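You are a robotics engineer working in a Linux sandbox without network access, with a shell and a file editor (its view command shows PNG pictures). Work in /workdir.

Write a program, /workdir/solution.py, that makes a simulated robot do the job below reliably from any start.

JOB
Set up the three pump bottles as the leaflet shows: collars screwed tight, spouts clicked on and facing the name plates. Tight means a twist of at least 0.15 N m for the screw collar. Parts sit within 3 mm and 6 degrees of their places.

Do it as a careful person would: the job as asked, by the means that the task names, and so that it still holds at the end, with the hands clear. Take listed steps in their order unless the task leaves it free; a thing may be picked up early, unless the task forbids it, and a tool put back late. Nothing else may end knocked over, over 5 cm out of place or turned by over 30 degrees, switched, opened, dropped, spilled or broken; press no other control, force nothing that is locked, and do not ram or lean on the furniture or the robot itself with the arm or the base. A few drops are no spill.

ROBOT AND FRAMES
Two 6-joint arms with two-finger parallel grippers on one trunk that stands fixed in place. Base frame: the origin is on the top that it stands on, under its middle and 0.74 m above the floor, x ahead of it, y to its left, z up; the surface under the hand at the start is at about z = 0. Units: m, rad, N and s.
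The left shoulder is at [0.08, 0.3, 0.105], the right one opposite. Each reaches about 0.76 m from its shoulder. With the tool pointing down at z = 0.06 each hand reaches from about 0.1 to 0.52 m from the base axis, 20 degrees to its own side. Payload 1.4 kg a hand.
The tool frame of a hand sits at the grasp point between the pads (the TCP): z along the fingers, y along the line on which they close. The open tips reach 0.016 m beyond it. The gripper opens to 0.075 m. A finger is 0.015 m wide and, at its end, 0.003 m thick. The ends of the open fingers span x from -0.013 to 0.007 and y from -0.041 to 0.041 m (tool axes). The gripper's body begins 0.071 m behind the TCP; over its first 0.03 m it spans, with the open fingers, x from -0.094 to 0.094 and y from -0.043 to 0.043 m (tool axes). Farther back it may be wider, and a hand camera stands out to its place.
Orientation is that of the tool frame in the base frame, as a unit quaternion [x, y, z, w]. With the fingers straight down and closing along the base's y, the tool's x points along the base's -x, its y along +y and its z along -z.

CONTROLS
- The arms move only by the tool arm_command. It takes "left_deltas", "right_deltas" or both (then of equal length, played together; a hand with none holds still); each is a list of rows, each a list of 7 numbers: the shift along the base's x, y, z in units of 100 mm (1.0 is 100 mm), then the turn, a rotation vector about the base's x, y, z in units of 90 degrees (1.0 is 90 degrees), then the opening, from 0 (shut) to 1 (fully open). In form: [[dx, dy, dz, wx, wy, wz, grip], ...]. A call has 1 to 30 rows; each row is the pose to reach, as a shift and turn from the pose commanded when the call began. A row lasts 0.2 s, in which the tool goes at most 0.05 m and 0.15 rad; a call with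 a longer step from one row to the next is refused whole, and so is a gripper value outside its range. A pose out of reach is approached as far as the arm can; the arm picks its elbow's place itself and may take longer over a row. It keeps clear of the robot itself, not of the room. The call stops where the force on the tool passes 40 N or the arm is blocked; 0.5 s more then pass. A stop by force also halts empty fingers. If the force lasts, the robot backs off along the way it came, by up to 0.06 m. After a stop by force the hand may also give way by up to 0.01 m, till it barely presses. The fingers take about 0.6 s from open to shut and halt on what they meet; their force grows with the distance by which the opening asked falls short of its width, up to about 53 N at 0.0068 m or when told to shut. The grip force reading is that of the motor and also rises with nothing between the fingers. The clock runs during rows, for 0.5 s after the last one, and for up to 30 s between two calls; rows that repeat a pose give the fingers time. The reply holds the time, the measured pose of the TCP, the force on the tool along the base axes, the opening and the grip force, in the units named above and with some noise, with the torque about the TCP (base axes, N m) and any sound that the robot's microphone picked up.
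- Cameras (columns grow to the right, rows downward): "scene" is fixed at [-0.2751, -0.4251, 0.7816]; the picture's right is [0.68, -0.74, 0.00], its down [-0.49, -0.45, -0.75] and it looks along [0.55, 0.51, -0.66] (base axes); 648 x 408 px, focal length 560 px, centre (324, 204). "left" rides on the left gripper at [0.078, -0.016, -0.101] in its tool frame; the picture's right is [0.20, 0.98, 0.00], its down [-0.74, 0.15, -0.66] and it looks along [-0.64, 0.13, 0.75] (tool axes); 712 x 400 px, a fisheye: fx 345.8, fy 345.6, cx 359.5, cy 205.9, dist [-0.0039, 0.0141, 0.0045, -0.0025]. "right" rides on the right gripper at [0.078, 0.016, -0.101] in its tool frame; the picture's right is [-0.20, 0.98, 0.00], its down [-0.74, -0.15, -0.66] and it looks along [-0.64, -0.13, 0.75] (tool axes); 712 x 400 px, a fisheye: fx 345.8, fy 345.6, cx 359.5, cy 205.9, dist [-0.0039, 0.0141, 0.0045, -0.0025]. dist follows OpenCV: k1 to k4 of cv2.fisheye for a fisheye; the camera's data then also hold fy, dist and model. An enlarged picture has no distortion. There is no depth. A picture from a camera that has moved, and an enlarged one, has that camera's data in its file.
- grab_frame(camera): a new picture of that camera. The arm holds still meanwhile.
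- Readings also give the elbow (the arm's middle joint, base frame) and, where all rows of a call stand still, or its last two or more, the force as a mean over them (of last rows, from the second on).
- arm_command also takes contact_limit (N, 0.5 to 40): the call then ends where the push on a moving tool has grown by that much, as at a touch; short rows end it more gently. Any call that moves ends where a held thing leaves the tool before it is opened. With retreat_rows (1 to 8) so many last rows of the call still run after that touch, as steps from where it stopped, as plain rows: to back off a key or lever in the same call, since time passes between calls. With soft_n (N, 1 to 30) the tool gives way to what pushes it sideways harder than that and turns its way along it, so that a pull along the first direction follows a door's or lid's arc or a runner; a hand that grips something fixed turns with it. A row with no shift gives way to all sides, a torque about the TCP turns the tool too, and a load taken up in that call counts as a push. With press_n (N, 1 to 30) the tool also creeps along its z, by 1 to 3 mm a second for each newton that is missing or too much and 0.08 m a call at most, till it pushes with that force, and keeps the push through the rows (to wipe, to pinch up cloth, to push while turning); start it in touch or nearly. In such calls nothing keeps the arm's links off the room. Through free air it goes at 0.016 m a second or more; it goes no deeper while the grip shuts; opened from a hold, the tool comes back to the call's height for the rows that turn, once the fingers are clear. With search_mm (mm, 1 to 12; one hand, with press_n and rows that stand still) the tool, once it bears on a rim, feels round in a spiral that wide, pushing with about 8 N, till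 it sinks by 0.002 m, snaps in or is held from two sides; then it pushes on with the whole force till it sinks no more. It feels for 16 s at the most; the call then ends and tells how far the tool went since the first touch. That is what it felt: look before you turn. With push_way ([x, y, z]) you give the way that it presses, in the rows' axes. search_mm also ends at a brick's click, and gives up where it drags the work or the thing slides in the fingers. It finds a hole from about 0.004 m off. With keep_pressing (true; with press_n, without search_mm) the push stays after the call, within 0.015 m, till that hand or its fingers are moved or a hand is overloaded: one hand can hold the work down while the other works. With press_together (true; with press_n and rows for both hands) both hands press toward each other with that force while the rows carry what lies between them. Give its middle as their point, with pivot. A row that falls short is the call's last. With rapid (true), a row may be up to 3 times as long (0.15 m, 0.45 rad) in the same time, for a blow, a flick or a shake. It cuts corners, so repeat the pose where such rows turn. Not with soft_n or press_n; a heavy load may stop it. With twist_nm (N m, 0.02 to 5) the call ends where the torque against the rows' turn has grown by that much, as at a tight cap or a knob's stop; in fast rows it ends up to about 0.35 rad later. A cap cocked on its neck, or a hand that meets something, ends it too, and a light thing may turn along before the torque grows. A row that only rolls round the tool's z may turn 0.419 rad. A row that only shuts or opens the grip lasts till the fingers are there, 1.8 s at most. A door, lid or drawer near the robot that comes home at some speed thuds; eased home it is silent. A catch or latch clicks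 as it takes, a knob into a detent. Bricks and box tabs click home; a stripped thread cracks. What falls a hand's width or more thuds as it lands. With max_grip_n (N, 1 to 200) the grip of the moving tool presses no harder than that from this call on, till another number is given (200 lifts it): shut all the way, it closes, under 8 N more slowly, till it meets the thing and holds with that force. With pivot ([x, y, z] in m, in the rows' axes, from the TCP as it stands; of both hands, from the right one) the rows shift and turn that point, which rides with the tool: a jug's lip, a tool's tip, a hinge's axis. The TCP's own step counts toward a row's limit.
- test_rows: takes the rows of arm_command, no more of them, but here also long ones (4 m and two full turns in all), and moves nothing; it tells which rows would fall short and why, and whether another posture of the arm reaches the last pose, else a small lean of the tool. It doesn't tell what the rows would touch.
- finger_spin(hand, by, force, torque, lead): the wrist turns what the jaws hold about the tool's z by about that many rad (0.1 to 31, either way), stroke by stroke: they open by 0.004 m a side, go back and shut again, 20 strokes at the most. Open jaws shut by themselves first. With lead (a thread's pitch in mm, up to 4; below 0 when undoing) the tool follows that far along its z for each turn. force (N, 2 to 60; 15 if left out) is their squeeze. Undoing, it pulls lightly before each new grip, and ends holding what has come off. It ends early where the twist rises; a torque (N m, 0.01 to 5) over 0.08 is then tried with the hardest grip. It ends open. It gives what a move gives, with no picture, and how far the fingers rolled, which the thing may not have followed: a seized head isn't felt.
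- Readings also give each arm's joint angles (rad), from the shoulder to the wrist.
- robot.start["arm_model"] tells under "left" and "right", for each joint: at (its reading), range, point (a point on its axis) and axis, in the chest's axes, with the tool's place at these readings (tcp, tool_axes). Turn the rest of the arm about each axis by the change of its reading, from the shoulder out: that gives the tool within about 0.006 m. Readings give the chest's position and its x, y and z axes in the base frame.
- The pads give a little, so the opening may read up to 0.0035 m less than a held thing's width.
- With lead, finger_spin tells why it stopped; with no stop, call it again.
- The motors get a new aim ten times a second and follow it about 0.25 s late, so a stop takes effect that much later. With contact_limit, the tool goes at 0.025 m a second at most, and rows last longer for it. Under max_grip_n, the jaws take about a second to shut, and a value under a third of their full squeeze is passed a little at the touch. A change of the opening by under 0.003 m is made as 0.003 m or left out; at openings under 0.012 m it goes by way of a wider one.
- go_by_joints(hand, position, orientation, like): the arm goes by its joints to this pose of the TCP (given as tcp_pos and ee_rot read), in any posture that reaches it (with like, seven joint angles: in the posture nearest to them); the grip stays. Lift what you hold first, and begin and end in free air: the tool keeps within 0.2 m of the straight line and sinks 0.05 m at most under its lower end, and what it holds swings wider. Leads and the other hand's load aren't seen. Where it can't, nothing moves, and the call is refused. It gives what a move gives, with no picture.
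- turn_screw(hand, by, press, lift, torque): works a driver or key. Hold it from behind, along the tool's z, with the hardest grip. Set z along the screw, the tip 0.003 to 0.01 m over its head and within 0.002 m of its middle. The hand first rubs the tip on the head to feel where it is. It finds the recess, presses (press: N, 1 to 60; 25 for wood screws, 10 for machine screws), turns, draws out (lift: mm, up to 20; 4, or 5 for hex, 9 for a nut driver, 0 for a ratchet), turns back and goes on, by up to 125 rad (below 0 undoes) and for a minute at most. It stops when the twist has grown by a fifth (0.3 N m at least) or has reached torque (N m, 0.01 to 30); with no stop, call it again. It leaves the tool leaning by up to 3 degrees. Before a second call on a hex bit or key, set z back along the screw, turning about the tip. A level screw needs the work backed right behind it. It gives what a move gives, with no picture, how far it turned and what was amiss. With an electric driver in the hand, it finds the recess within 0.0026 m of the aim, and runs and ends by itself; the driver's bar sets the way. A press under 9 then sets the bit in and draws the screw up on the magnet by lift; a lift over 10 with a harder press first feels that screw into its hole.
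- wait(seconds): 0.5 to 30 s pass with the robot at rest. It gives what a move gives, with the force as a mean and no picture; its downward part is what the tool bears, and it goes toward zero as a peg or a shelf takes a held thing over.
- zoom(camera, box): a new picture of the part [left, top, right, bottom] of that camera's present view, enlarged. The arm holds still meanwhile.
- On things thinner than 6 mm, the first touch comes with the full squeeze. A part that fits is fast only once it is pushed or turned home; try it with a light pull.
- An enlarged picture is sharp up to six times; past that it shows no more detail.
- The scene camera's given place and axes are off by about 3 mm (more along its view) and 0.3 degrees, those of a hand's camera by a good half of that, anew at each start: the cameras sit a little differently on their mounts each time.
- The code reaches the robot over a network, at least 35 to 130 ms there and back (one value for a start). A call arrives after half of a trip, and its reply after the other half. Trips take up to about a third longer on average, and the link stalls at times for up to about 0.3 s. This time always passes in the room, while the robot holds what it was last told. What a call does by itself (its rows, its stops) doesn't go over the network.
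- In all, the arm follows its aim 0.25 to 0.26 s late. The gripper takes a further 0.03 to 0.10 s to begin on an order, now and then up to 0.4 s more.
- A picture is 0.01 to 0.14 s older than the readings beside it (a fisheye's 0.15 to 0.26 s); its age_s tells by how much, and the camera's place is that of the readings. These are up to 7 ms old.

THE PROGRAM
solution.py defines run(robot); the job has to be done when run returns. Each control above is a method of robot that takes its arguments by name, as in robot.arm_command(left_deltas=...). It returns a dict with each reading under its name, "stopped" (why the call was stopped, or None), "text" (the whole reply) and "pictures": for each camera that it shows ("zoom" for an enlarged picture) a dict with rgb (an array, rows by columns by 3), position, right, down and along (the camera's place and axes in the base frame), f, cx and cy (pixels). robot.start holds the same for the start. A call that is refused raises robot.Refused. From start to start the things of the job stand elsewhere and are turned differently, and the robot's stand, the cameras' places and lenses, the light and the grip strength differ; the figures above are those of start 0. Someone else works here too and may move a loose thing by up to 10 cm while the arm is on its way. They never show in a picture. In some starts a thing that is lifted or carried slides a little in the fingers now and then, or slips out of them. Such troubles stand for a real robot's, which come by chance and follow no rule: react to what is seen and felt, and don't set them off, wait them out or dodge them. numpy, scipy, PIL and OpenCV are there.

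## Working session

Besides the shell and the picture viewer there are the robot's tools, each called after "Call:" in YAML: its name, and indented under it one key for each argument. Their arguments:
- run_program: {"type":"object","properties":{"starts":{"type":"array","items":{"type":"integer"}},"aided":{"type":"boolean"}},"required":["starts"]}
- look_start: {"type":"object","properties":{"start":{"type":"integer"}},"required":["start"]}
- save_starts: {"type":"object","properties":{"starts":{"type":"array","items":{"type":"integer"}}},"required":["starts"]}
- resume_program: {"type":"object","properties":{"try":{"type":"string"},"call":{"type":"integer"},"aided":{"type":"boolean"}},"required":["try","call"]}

Start 0 reads:
time: 0.0
left_tcp_pos: [0.3983, 0.2959, 0.1162]
left_ee_rot: [-0.005, 1.0, -0.005, -0.001]
left_ft_force: [0.7, 0.6, 0.6]
left_ft_torque: [-0.02, -0.02, 0.03]
left_grip_width: 0.075
left_gripper_force: 0.1
left_joint angles: [0.005, 0.433, 0.0, 1.33, 1.379, 1.56, 0.014]
left_elbow: [0.1911, 0.2989, 0.3451]
right_tcp_pos: [0.3986, -0.2944, 0.1247]
right_ee_rot: [0.003, 1.0, 0.005, -0.004]
right_ft_force: [-0.1, -0.1, -0.8]
right_ft_torque: [0.01, -0.03, -0.01]
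right_grip_width: 0.075
right_gripper_force: 0.0
right_joint angles: [0.009, 0.443, 0.0, 1.285, 1.422, 1.56, 0.014]
right_elbow: [0.193, -0.299, 0.3429]
chest position: [-0.0002, -0.0001, 0.105]
chest axes: [[1.0, 0.0, 0.0], [0.0, 1.0, 0.0], [0.0, 0.0, 1.0]]
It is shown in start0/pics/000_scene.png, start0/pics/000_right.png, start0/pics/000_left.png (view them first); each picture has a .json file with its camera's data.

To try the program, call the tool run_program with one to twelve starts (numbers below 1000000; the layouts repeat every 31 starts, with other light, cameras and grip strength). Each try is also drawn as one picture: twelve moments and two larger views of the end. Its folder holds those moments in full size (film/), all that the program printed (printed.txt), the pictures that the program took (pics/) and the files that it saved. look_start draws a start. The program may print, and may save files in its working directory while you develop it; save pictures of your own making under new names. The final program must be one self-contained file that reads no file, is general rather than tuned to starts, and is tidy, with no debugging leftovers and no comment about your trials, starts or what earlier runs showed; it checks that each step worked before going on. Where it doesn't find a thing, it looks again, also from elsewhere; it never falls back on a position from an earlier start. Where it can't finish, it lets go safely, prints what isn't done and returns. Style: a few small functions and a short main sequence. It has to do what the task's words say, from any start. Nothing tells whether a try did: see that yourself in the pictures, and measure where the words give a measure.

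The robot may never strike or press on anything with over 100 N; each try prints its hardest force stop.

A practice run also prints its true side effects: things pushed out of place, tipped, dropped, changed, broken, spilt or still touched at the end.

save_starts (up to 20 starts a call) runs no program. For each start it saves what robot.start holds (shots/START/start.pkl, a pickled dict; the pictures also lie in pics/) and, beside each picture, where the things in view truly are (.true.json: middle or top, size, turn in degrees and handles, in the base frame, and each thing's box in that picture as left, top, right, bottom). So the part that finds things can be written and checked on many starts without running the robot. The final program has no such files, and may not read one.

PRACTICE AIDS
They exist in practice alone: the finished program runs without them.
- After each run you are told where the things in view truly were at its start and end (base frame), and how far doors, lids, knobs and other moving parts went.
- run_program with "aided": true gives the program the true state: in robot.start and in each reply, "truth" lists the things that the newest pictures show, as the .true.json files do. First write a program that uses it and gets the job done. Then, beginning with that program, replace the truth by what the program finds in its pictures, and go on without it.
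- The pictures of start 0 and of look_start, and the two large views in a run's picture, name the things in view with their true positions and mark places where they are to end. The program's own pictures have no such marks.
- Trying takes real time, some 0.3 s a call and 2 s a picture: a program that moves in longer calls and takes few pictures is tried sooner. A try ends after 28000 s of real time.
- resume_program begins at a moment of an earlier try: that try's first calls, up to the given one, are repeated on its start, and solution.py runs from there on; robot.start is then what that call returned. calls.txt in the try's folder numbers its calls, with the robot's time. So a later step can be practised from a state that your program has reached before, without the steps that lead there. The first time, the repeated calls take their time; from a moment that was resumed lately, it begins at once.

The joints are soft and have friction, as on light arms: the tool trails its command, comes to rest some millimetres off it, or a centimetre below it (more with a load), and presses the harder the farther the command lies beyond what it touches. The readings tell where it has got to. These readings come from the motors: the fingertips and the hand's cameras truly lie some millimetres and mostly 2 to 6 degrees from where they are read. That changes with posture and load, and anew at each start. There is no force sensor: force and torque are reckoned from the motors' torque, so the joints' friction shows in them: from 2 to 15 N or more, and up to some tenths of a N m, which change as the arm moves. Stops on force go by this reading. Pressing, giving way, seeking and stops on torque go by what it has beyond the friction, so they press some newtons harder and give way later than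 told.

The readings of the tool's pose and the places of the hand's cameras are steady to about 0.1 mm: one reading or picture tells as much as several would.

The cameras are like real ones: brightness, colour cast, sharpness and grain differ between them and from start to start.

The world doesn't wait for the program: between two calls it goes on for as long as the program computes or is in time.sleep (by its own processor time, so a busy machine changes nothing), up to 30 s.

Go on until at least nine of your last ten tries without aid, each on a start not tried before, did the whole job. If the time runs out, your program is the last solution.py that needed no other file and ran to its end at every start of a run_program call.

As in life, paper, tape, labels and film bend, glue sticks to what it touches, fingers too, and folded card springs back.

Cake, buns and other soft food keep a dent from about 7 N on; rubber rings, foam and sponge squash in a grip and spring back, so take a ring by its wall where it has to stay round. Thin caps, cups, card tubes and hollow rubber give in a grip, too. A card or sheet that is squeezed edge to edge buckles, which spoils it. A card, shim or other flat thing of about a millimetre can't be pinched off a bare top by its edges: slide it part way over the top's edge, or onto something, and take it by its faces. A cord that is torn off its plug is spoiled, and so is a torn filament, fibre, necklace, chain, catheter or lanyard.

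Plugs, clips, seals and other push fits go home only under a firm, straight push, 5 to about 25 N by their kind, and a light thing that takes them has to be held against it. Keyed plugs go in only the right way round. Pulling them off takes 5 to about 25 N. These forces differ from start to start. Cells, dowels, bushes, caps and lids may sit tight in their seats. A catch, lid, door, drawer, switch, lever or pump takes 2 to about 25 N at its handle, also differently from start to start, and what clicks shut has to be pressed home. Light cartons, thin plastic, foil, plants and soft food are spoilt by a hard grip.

```bash
cd /workdir; ls -laR . | head -50; cat start0/pics/*.json; nproc; python3 -c "import cv2, scipy, numpy; print(cv2.__version__, scipy.__version__, numpy.__version__)"
```

```text
.:
total 16
drwxr-xr-x  4 agent agent 4096 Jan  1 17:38 .
drwxr-xr-x 22 root  root  4096 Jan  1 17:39 ..
drwxr-xr-x  2 agent agent 4096 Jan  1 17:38 pics
drwxr-xr-x  3 agent agent 4096 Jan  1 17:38 start0

./pics:
total 8
drwxr-xr-x 2 agent agent 4096 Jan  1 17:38 .
drwxr-xr-x 4 agent agent 4096 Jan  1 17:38 ..

./start0:
total 12
drwxr-xr-x 3 agent agent 4096 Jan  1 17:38 .
drwxr-xr-x 4 agent agent 4096 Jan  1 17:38 ..
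drwxr-xr-x 2 agent agent 4096 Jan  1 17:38 pics

./start0/pics:
total 1276
drwxr-xr-x 2 agent agent   4096 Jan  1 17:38 .
drwxr-xr-x 3 agent agent   4096 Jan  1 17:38 ..
-rw-r--r-- 1 agent agent    273 Jan  1  1970 000_left.json
-rw-r--r-- 1 agent agent 420056 Jan  1  1970 000_left.png
-rw-r--r-- 1 agent agent    273 Jan  1  1970 000_right.json
-rw-r--r-- 1 agent agent 394087 Jan  1  1970 000_right.png
-rw-r--r-- 1 agent agent    200 Jan  1  1970 000_scene.json
-rw-r--r-- 1 agent agent 463723 Jan  1  1970 000_scene.png
{"position": [0.3206, 0.2803, 0.217], "right": [-0.212, 0.9772, -0.0098], "down": [0.7376, 0.1666, 0.6544], "along": [0.6411, 0.1315, -0.756], "f": 345.8, "cx": 359.5, "cy": 205.9, "fy": 345.6, "dist": [-0.0039, 0.0141, 0.0045, -0.0025], "model": "fisheye", "age_s": 0.225}{"position": [0.322, -0.2797, 0.2264], "right": [0.2086, 0.9779, 0.0089], "down": [0.7422, -0.1642, 0.6498], "along": [0.6369, -0.129, -0.76], "f": 345.8, "cx": 359.5, "cy": 205.9, "fy": 345.6, "dist": [-0.0039, 0.0141, 0.0045, -0.0025], "model": "fisheye", "age_s": 0.175}{"position": [-0.2751, -0.4251, 0.7816], "right": [0.6756, -0.7373, 0.0], "down": [-0.4862, -0.4456, -0.7517], "along": [0.5542, 0.5079, -0.6595], "f": 560.5, "cx": 324.0, "cy": 204.0, "age_s": 0.017}2
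4.12.0 1.16.1 2.3.5
```

View /workdir/start0/pics/000_scene.png

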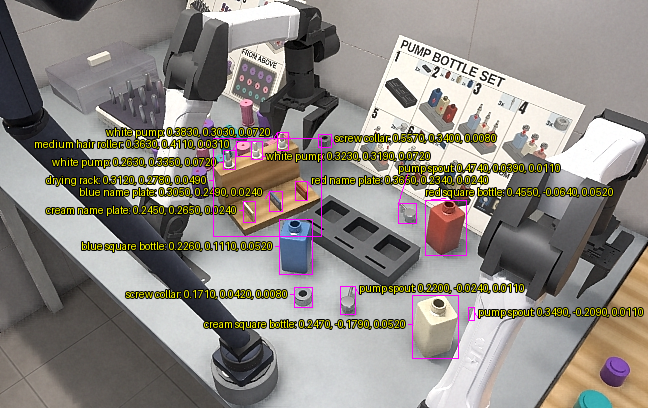

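View /workdir/start0/pics/000_right.png

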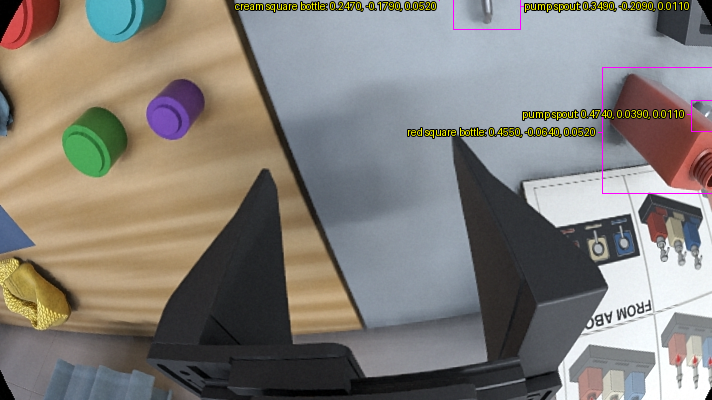

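View /workdir/start0/pics/000_left.png

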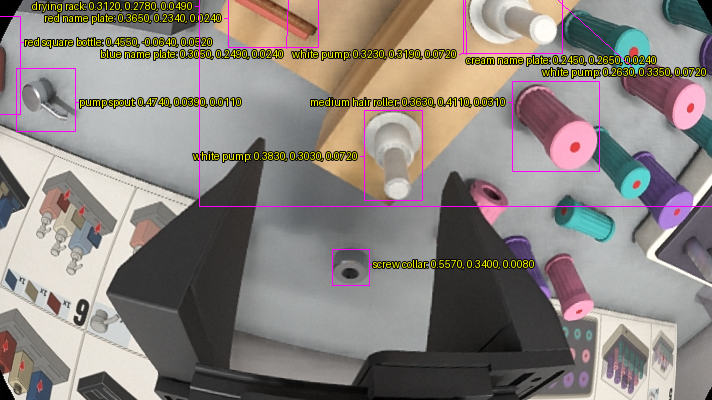

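```bash
cd /workdir; cat > solution.py <<'EOF'
import numpy as np, pickle
def run(robot):
    s = robot.start
    print({k:(v if k not in('pictures',) else list(v)) for k,v in s.items()})
    for box in ([380,20,600,230],[390,30,500,130],[470,50,590,170],[370,90,480,200],[440,110,570,240],[200,120,330,240],[290,185,430,295],[260,200,380,320]):
        r = robot.zoom(camera="scene", box=box)
        print(r['text'], r['pictures']['zoom']['rgb'].shape)
EOF
```

```text
(no output)
```

Call:
run_program:
  starts: [0]
  aided: true

```text
start 0: the program ran to its end; ended at 1 s after 8 calls; force stops 0; side effects: none; picture: runs/001_start0/film.png
truly, at the start (base frame, m): blue square bottle middle [0.226, 0.111, 0.052], turned 122.0 degrees; white pump middle [0.383, 0.303, 0.072], turned 75.0 degrees; blue name plate middle [0.305, 0.249, 0.024], turned -105.0 degrees; cream square bottle middle [0.247, -0.179, 0.052], turned -118.0 degrees; white pump middle [0.323, 0.319, 0.072], turned 75.0 degrees; cream name plate middle [0.245, 0.265, 0.024], turned -105.0 degrees; red square bottle middle [0.455, -0.064, 0.052], turned -16.0 degrees; white pump middle [0.263, 0.335, 0.072], turned 76.0 degrees; red name plate middle [0.365, 0.234, 0.024], turned -105.0 degrees; screw collar middle [0.171, 0.042, 0.008], turned 179.0 degrees; pump spout middle [0.474, 0.039, 0.011], turned 159.0 degrees; screw collar middle [0.557, 0.34, 0.008], turned -139.0 degrees; pump spout middle [0.22, -0.024, 0.011], turned 119.0 degrees; pump spout middle [0.349, -0.209, 0.011], turned 90.0 degrees; drying rack middle [0.312, 0.278, 0.049], turned 75.0 degrees; medium hair roller middle [0.363, 0.411, 0.031], turned 90.0 degrees
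truly, at the end (base frame, m): blue square bottle middle [0.226, 0.111, 0.052], turned 122.0 degrees; white pump middle [0.383, 0.303, 0.072], turned 75.0 degrees; blue name plate middle [0.305, 0.249, 0.024], turned -105.0 degrees; cream square bottle middle [0.247, -0.179, 0.052], turned -118.0 degrees; white pump middle [0.323, 0.319, 0.072], turned 75.0 degrees; cream name plate middle [0.245, 0.265, 0.024], turned -105.0 degrees; red square bottle middle [0.455, -0.064, 0.052], turned -16.0 degrees; white pump middle [0.263, 0.335, 0.072], turned 76.0 degrees; red name plate middle [0.365, 0.234, 0.024], turned -105.0 degrees; screw collar middle [0.171, 0.042, 0.008], turned 179.0 degrees; pump spout middle [0.474, 0.039, 0.011], turned 159.0 degrees; screw collar middle [0.557, 0.34, 0.008], turned -139.0 degrees; pump spout middle [0.22, -0.024, 0.011], turned 119.0 degrees; pump spout middle [0.349, -0.209, 0.011], turned 90.0 degrees; drying rack middle [0.312, 0.278, 0.049], turned 75.0 degrees; medium hair roller middle [0.363, 0.411, 0.031], turned 90.0 degrees
0, 'foot_top_z': [0.0, 0.023]}, {'name': 'pump spout', 'centre': [0.349, -0.209, 0.011], 'size': [0.026, 0.055, 0.022], 'yaw': 90.0, 'tilt': 0, 'foot_top_z': [0.0, 0.023]}, {'name': 'drying rack', 'centre': [0.312, 0.278, 0.049], 'size': [0.125, 0.18, 0.098], 'yaw': 75.0, 'tilt': 0, 'foot_top_z': [0.0, 0.098]}, {'name': 'medium hair roller', 'centre': [0.363, 0.411, 0.031], 'size': [0.032, 0.03, 0.062], 'yaw': 90.0, 'tilt': 0, 'foot_top_z': [0.0, 0.062]}], 'pictures': ['scene', 'right', 'left'], 'arm_model': {'left': {'at': [0.00454, 0.43354, 0.0, 1.33081, 1.37951, 1.56067, 0.01431], 'range': [[-2.58309, 3.01942], [-1.53589, 2.05949], [0.0, 0.0], [0.03491, 3.05433], [-1.53589, 1.53589], [0.03491,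 3.10669], [-2.05949, 2.05949]], 'point': [[0.06, 0.3, -0.0409], [0.08, 0.2999, 0.0], [0.08, 0.2999, 0.0], [0.1909, 0.2994, 0.2396], [0.4429, 0.2982, 0.2514], [0.4822, 0.2981, 0.1773], [0.4426, 0.2979, 0.1421]], 'axis': [[0.0, 0.0, -1.0], [0.0046, 1.0, 0.0], [0.0, 0.0, 0.0], [0.0046, 1.0, 0.0], [0.0046, 1.0, 0.0], [1.0, -0.0046, -0.0022], [0.0023, 0.0101, 0.9999]], 'slides': [False, False, False, False, False, False, False], 'tcp': [0.3983, 0.2961, 0.0112], 'tool_axes': [[-1.0, -0.0098, 0.0024], [-0.0098, 0.9999, -0.0101], [-0.0023, -0.0101, -0.9999]]}, 'right': {'at': [0.00908, 0.44349, 0.0, 1.28386, 1.42262, 1.5598, 0.01431], 'range': [[-2.58309, 3.01942], [-1.53589, 2.05949], [0.0, 0.0], [0.03491, 3.05433], [-1.53589, 1.53589], [0.03491, 3.10669], [-2.05949, 2.05949]], 'point': [[0.06, -0.3, -0.0409], [0.08, -0.2998, 0.0], [0.08, -0.2998, 0.0], [0.1933, -0.2988, 0.2385], [0.4446, -0.2965, 0.2596], [0.4835, -0.2962, 0.1852], [0.4437, -0.2961, 0.1503]], 'axis': [[0.0, 0.0, 1.0], [-0.009, 1.0, 0.0], [0.0, 0.0, 0.0], [-0.009, 1.0, 0.0], [-0.009, 1.0, 0.0], [-0.9999, -0.009, 0.0083], [-0.0084, 0.011, -0.9999]], 'slides': [False, False, False, False, False, False, False], 'tcp': [0.3986, -0.2945, 0.0197], 'tool_axes': [[-1.0, 0.0053, 0.0084], [0.0054, 0.9999, 0.011], [-0.0084, 0.011, -0.9999]]}}}
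1.94 times; it has an f, cx and cy of its own (408, 648, 3)
4.08 times; it has an f, cx and cy of its own (408, 648, 3)
3.40 times; it has an f, cx and cy of its own (408, 648, 3)
3.71 times; it has an f, cx and cy of its own (408, 648, 3)
3.14 times; it has an f, cx and cy of its own (408, 648, 3)
3.40 times; it has an f, cx and cy of its own (408, 648, 3)
3.71 times; it has an f, cx and cy of its own (408, 648, 3)
3.40 times; it has an f, cx and cy of its own (408, 648, 3)
```

Call:
save_starts:
  starts: [0,1,2,3,4,5,6,7,8,9,10,11,12,13,14,15,16,17,18,19]

```text
shots/0: start.pkl, pics/000_scene.true.json, pics/000_right.true.json, pics/000_left.true.json
shots/1: start.pkl, pics/000_scene.true.json, pics/000_right.true.json, pics/000_left.true.json
shots/2: start.pkl, pics/000_scene.true.json, pics/000_right.true.json, pics/000_left.true.json
shots/3: start.pkl, pics/000_scene.true.json, pics/000_right.true.json, pics/000_left.true.json
shots/4: start.pkl, pics/000_scene.true.json, pics/000_right.true.json, pics/000_left.true.json
shots/5: start.pkl, pics/000_scene.true.json, pics/000_right.true.json, pics/000_left.true.json
shots/6: start.pkl, pics/000_scene.true.json, pics/000_right.true.json, pics/000_left.true.json
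shots/7: start.pkl, pics/000_scene.true.json, pics/000_right.true.json, pics/000_left.true.json
shots/8: start.pkl, pics/000_scene.true.json, pics/000_right.true.json, pics/000_left.true.json
shots/9: start.pkl, pics/000_scene.true.json, pics/000_right.true.json, pics/000_left.true.json
shots/10: start.pkl, pics/000_scene.true.json, pics/000_right.true.json, pics/000_left.true.json
shots/11: start.pkl, pics/000_scene.true.json, pics/000_right.true.json, pics/000_left.true.json
shots/12: start.pkl, pics/000_scene.true.json, pics/000_right.true.json, pics/000_left.true.json
shots/13: start.pkl, pics/000_scene.true.json, pics/000_right.true.json, pics/000_left.true.json
shots/14: start.pkl, pics/000_scene.true.json, pics/000_right.true.json, pics/000_left.true.json
shots/15: start.pkl, pics/000_scene.true.json, pics/000_right.true.json, pics/000_left.true.json
shots/16: start.pkl, pics/000_scene.true.json, pics/000_right.true.json, pics/000_left.true.json
shots/17: start.pkl, pics/000_scene.true.json, pics/000_right.true.json, pics/000_left.true.json
shots/18: start.pkl, pics/000_scene.true.json, pics/000_right.true.json, pics/000_left.true.json
shots/19: start.pkl, pics/000_scene.true.json, pics/000_right.true.json, pics/000_left.true.json
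```

```bash
cd /workdir; ls -R runs/001_start0; cat runs/001_start0/printed.txt | head -c 6000; cat runs/001_start0/calls.txt
```

```text
runs/001_start0:
calls.txt
film
film.png
pics
printed.txt
solution.py

runs/001_start0/film:
00_0s.png
01_0s.png
02_0s.png
03_0s.png
04_0s.png
05_0s.png
06_1s.png
07_1s.png
08_1s.png
09_1s.png
10_1s.png
11_1s.png

runs/001_start0/pics:
000_left.json
000_left.png
000_right.json
000_right.png
000_scene.json
000_scene.png
001_zoom.json
001_zoom.png
002_zoom.json
002_zoom.png
003_zoom.json
003_zoom.png
004_zoom.json
004_zoom.png
005_zoom.json
005_zoom.png
006_zoom.json
006_zoom.png
007_zoom.json
007_zoom.png
008_zoom.json
008_zoom.png
{'stopped': None, 'text': 'time: 0.0\nleft_tcp_pos: [0.3983, 0.2959, 0.1162]\nleft_ee_rot: [-0.005, 1.0, -0.005, -0.001]\nleft_ft_force: [0.7, 0.6, 0.6]\nleft_ft_torque: [-0.02, -0.02, 0.03]\nleft_grip_width: 0.075\nleft_gripper_force: 0.1\nleft_joint angles: [0.005, 0.433, 0.0, 1.33, 1.379, 1.56, 0.014]\nleft_elbow: [0.1911, 0.2989, 0.3451]\nright_tcp_pos: [0.3986, -0.2944, 0.1247]\nright_ee_rot: [0.003, 1.0, 0.005, -0.004]\nright_ft_force: [-0.1, -0.1, -0.8]\nright_ft_torque: [0.01, -0.03, -0.01]\nright_grip_width: 0.075\nright_gripper_force: 0.0\nright_joint angles: [0.009, 0.443, 0.0, 1.285, 1.422, 1.56, 0.014]\nright_elbow: [0.193, -0.299, 0.3429]\nchest position: [-0.0002, -0.0001, 0.105]\nchest axes: [[1.0, 0.0, 0.0], [0.0, 1.0, 0.0], [0.0, 0.0, 1.0]]', 'time': 0.0, 'left_tcp_pos': [0.3983, 0.2959, 0.1162], 'left_ee_rot': [-0.005, 1.0, -0.005, -0.001], 'left_ft_force': [0.7, 0.6, 0.6], 'left_ft_torque': [-0.02, -0.02, 0.03], 'left_grip_width': 0.075, 'left_gripper_force': 0.1, 'left_joint angles': [0.005, 0.433, 0.0, 1.33, 1.379, 1.56, 0.014], 'left_elbow': [0.1911, 0.2989, 0.3451], 'right_tcp_pos':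 [0.3986, -0.2944, 0.1247], 'right_ee_rot': [0.003, 1.0, 0.005, -0.004], 'right_ft_force': [-0.1, -0.1, -0.8], 'right_ft_torque': [0.01, -0.03, -0.01], 'right_grip_width': 0.075, 'right_gripper_force': 0.0, 'right_joint angles': [0.009, 0.443, 0.0, 1.285, 1.422, 1.56, 0.014], 'right_elbow': [0.193, -0.299, 0.3429], 'chest position': [-0.0002, -0.0001, 0.105], 'chest axes': [[1.0, 0.0, 0.0], [0.0, 1.0, 0.0], [0.0, 0.0, 1.0]], 'truth': [{'name': 'blue square bottle', 'centre': [0.226, 0.111, 0.052], 'size': [0.05, 0.05, 0.104], 'yaw': 122.0, 'tilt': 0, 'foot_top_z': [0.0, 0.104]}, {'name': 'white pump', 'centre': [0.383, 0.303, 0.072], 'size': [0.022, 0.022, 0.124], 'yaw': 75.0, 'tilt': 0, 'foot_top_z': [0.01, 0.134]}, {'name': 'blue name plate', 'centre': [0.305, 0.249, 0.024], 'size': [0.044, 0.004, 0.032], 'yaw': -105.0, 'tilt': 0, 'foot_top_z': [0.008, 0.04]}, {'name': 'cream square bottle', 'centre': [0.247, -0.179, 0.052], 'size': [0.05, 0.05, 0.104], 'yaw': -118.0, 'tilt': 0, 'foot_top_z': [0.0, 0.104]}, {'name': 'white pump', 'centre': [0.323, 0.319, 0.072], 'size': [0.022, 0.022, 0.124], 'yaw': 75.0, 'tilt': 0, 'foot_top_z': [0.01, 0.134]}, {'name': 'cream name plate', 'centre': [0.245, 0.265, 0.024], 'size': [0.044, 0.004, 0.032], 'yaw': -105.0, 'tilt': 0, 'foot_top_z': [0.008, 0.04]}, {'name': 'red square bottle', 'centre': [0.455, -0.064, 0.052], 'size': [0.05, 0.05, 0.104], 'yaw': -16.0, 'tilt': 0, 'foot_top_z': [0.0, 0.104]}, {'name': 'white pump', 'centre': [0.263, 0.335, 0.072], 'size': [0.022, 0.022, 0.124], 'yaw': 76.0, 'tilt': 0, 'foot_top_z': [0.01, 0.134]}, {'name': 'red name plate', 'centre': [0.365, 0.234, 0.024], 'size': [0.044, 0.004, 0.032], 'yaw': -105.0, 'tilt': 0, 'foot_top_z': [0.008, 0.04]}, {'name': 'screw collar', 'centre': [0.171, 0.042, 0.008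], 'size': [0.031, 0.031, 0.016], 'yaw': 179.0, 'tilt': 0, 'foot_top_z': [0.0, 0.017]}, {'name': 'pump spout', 'centre': [0.474, 0.039, 0.011], 'size': [0.026, 0.055, 0.022], 'yaw': 159.0, 'tilt': 0, 'foot_top_z': [0.0, 0.023]}, {'name': 'screw collar', 'centre': [0.557, 0.34, 0.008], 'size': [0.031, 0.031, 0.016], 'yaw': -139.0, 'tilt': 0, 'foot_top_z': [0.0, 0.017]}, {'name': 'pump spout', 'centre': [0.22, -0.024, 0.011], 'size': [0.026, 0.055, 0.022], 'yaw': 119.0, 'tilt': 0, 'foot_top_z': [0.0, 0.023]}, {'name': 'pump spout', 'centre': [0.349, -0.209, 0.011], 'size': [0.026, 0.055, 0.022], 'yaw': 90.0, 'tilt': 0, 'foot_top_z': [0.0, 0.023]}, {'name': 'drying rack', 'centre': [0.312, 0.278, 0.049], 'size': [0.125, 0.18, 0.098], 'yaw': 75.0, 'tilt': 0, 'foot_top_z': [0.0, 0.098]}, {'name': 'medium hair roller', 'centre': [0.363, 0.411, 0.031], 'size': [0.032, 0.03, 0.062], 'yaw': 90.0, 'tilt': 0, 'foot_top_z': [0.0, 0.062]}], 'pictures': ['scene', 'right', 'left'], 'arm_model': {'left': {'at': [0.00454, 0.43354, 0.0, 1.33081, 1.37951, 1.56067, 0.01431], 'range': [[-2.58309, 3.01942], [-1.53589, 2.05949], [0.0, 0.0], [0.03491, 3.05433], [-1.53589, 1.53589], [0.03491, 3.10669], [-2.05949, 2.05949]], 'point': [[0.06, 0.3, -0.0409], [0.08, 0.2999, 0.0], [0.08, 0.2999, 0.0], [0.1909, 0.2994, 0.2396], [0.4429, 0.2982, 0.2514], [0.4822, 0.2981, 0.1773], [0.4426, 0.2979, 0.1421]], 'axis': [[0.0, 0.0, -1.0], [0.0046, 1.0, 0.0], [0.0, 0.0, 0.0], [0.0046, 1.0, 0.0], [0.0046, 1.0, 0.0], [1.0, -0.0046, -0.0022], [0.0023, 0.0101, 0.9999]], 'slides': [False, False, False, False, False, False, False], 'tcp': [0.3983, 0.2961, 0.0112], 'tool_axes': [[-1.0, -0.0098, 0.0024], [-0.0098, 0.9999, -0.0101], [-0.0023, -0.0101, -0.9999]]}, 'right': {'at': [0.00908, 0.44349, 0.0, 1.28386, 1.42262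, 1.5598, 0.01431], 'range': [[-2.58309, 3.01942], [-1.53589, 2.05949], [0.0, 0.0], [0.03491, 3.05433], [-1.53589, 1.53589], [0.03491, 3.10669], [-2.05949, 2.05949]], 'point': [[0.06, -0.3, -0.0409], [0.08, -0.2998, 0.0], [0.08, -0.2998, 0.0], [0.1933, -0.2988, 0.2385], [0.4446, -0.2965, 0.2596], [0.4835, -0.2962, 0.1852], [0.4437, -0.2961, 0.1503]], 'axis': [[0.0, 0.0, 1.0], [-0.009, 1.0, 0.0], [0.0, 0.0, 0.0], [-0.009, 1.0, 0.0], [-0.009, 1.0, 0.0], [-0.9999, -0.009, 0.0083], [-0.0084, 0.011, -0.9999]], 'slides': [False, False, False, False, False, False, False], 'tcp': [0.3986, -0.2945, 0.0197], 'tool_axes': [[-1.0, 0.0053, 0.0084], [0.0054, 0.9999, 0.011], [-0.0084, 0.011, -0.9999]]}}}
1.94 times; it has an f, cx and cy of its own (408, 648, 3)
4.08 times; it has an f, cx and cy of its own (408, 648, 3)
3.40 times; it has an f, cx and cy of its own (408, 648, 3)
3.71 times; it has an f, cx and cy of its own (408, 648, 3)
3.14 times; it has an f, cx and cy of its own (408, 648, 3)
3.40 times; it has an f, cx and cy of its own (408, 648, 3)
3.71 times; it has an f, cx and cy of its own (408, 648, 3)
3.40 times; it has an f, cx and cy of its own (408, 648, 3)
1 0.1 s zoom
2 0.2 s zoom
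3 0.3 s zoom
4 0.4 s zoom
5 0.5 s zoom
6 0.6 s zoom
7 0.7 s zoom
8 0.8 s zoom
```

View /workdir/runs/001_start0/film.png

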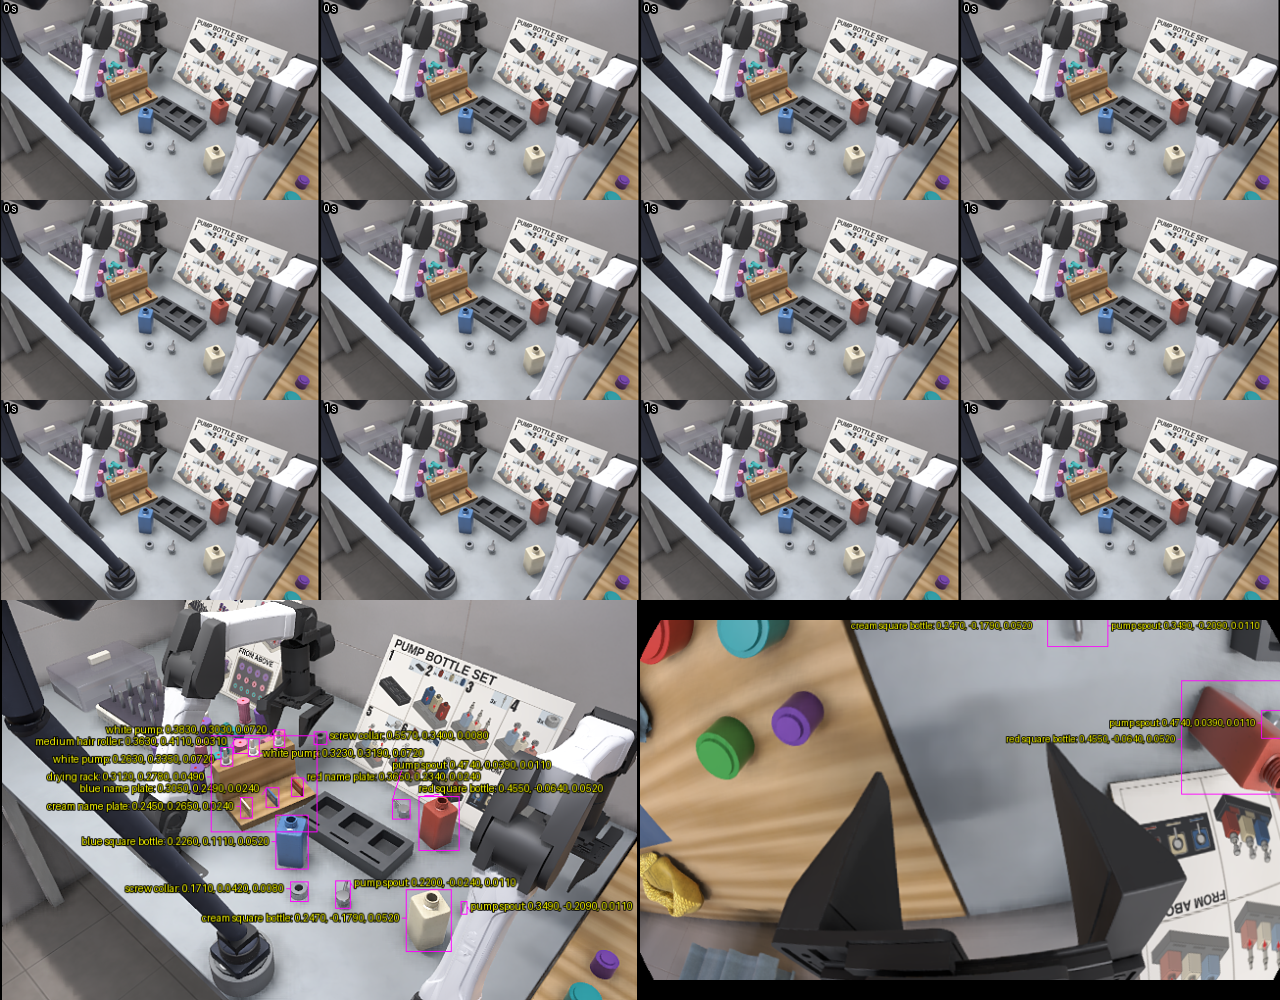

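```bash
cd /workdir; cat > mont.py <<'EOF'
import sys, cv2, numpy as np
def mont(files,out,cols=2,scale=1.0,label=True):
    ims=[cv2.imread(f) if isinstance(f,str) else f for f in files]
    ims=[cv2.resize(i,None,fx=scale,fy=scale,interpolation=cv2.INTER_AREA if scale<1 else cv2.INTER_CUBIC) for i in ims]
    h=max(i.shape[0] for i in ims); w=max(i.shape[1] for i in ims)
    rows=(len(ims)+cols-1)//cols
    M=np.zeros((rows*h,cols*w,3),np.uint8)
    for k,i in enumerate(ims):
        i=i.copy()
        if label and isinstance(files[k],str): cv2.putText(i,'/'.join(files[k].split('/')[-3:]).replace('/pics','').replace('.png',''),(3,14),0,0.45,(0,255,255),1)
        M[k//cols*h:k//cols*h+i.shape[0],k%cols*w:k%cols*w+i.shape[1]]=i
    cv2.imwrite(out,M)
if __name__=='__main__':
    mont(sys.argv[4:],sys.argv[1],int(sys.argv[2]),float(sys.argv[3]))
EOF
python3 mont.py /tmp/m.png 2 1 runs/001_start0/pics/00[1-8]_zoom.png
```

```text
(no output)
```

View /tmp/m.png

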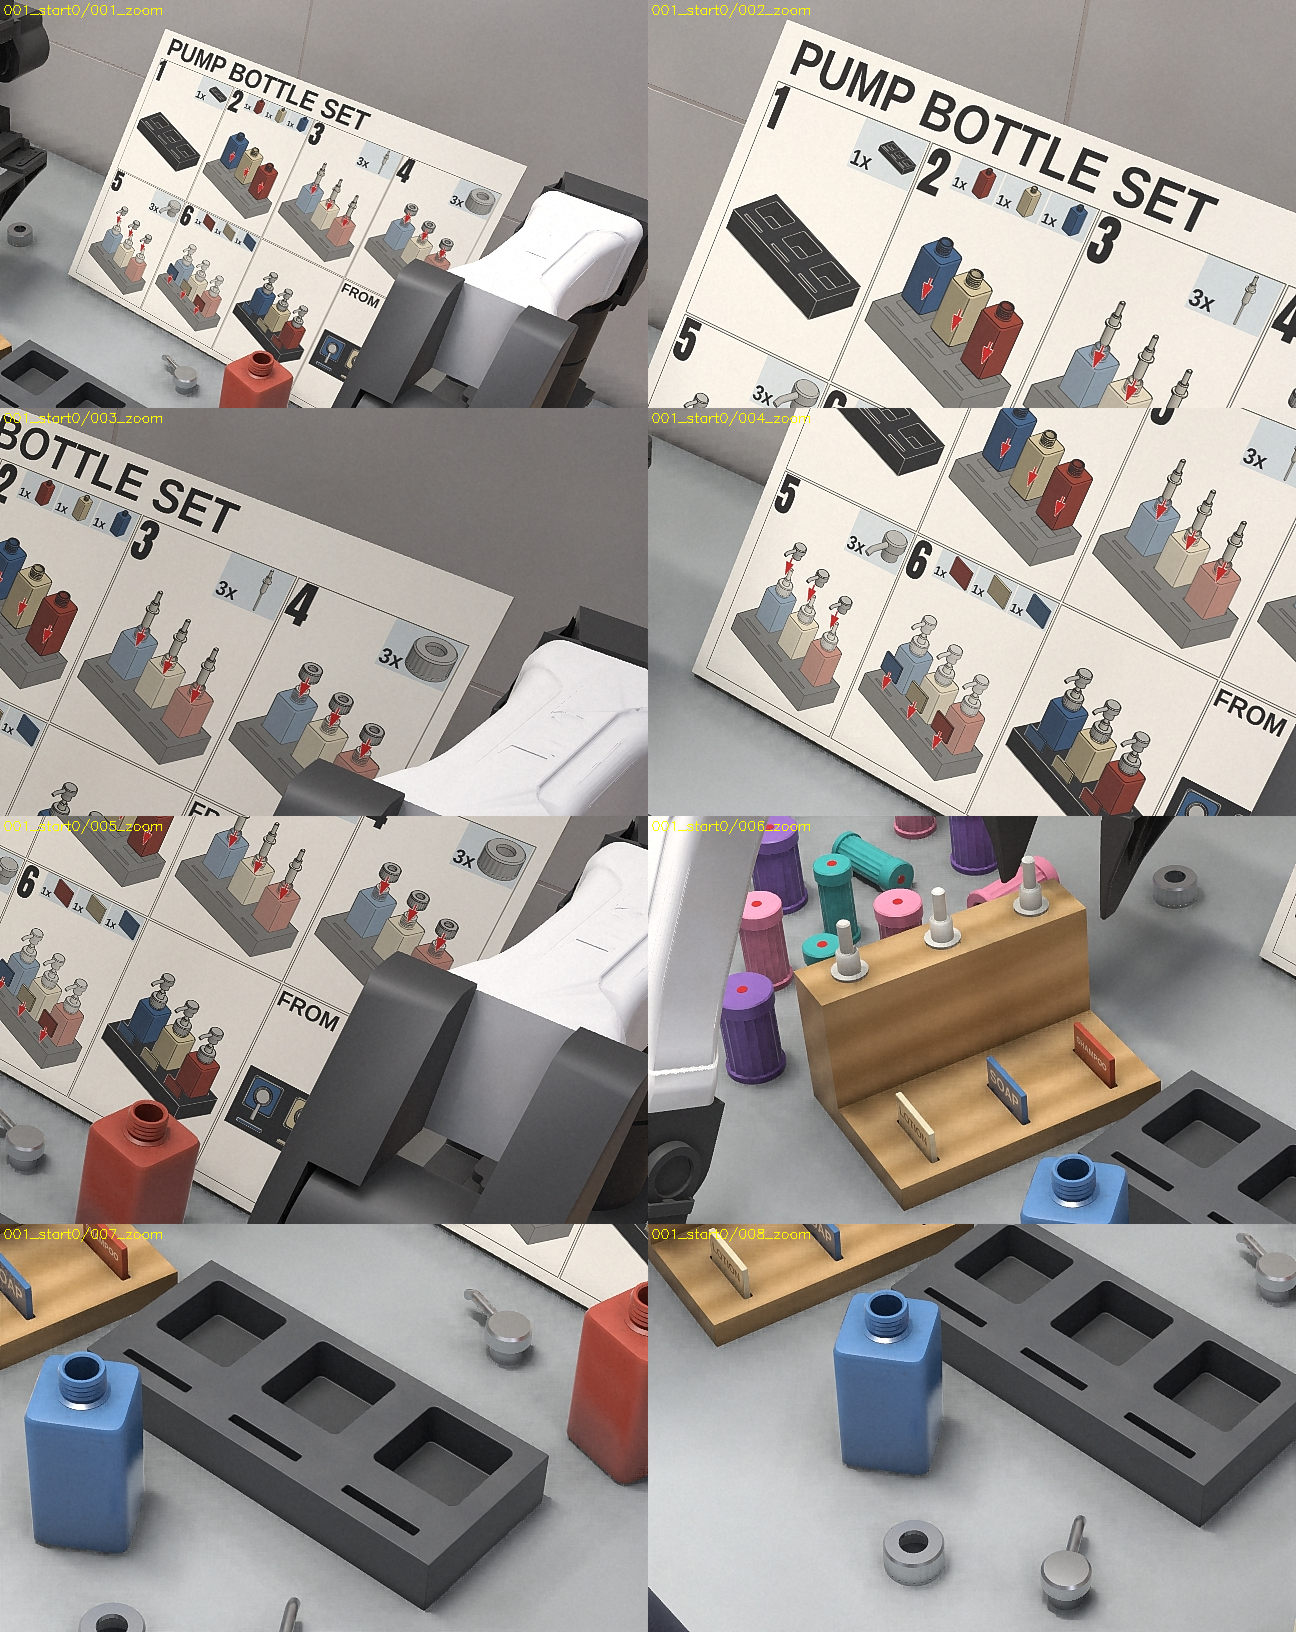

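```bash
cd /workdir; python3 mont.py /tmp/m.png 3 1 shots/{1,2,3,4,5,6,7,8,9}/pics/000_scene.png;  python3 mont.py /tmp/m2.png 3 1 shots/{10,11,12,13,14,15,16,17,18,19}/pics/000_scene.png; ls shots/1/pics; python3 -c "
import json
for t in json.load(open('shots/1/pics/000_scene.true.json')): print(t)"
```

```text
000_left.json
000_left.png
000_left.true.json
000_right.json
000_right.png
000_right.true.json
000_scene.json
000_scene.png
000_scene.true.json
time_s
things
```

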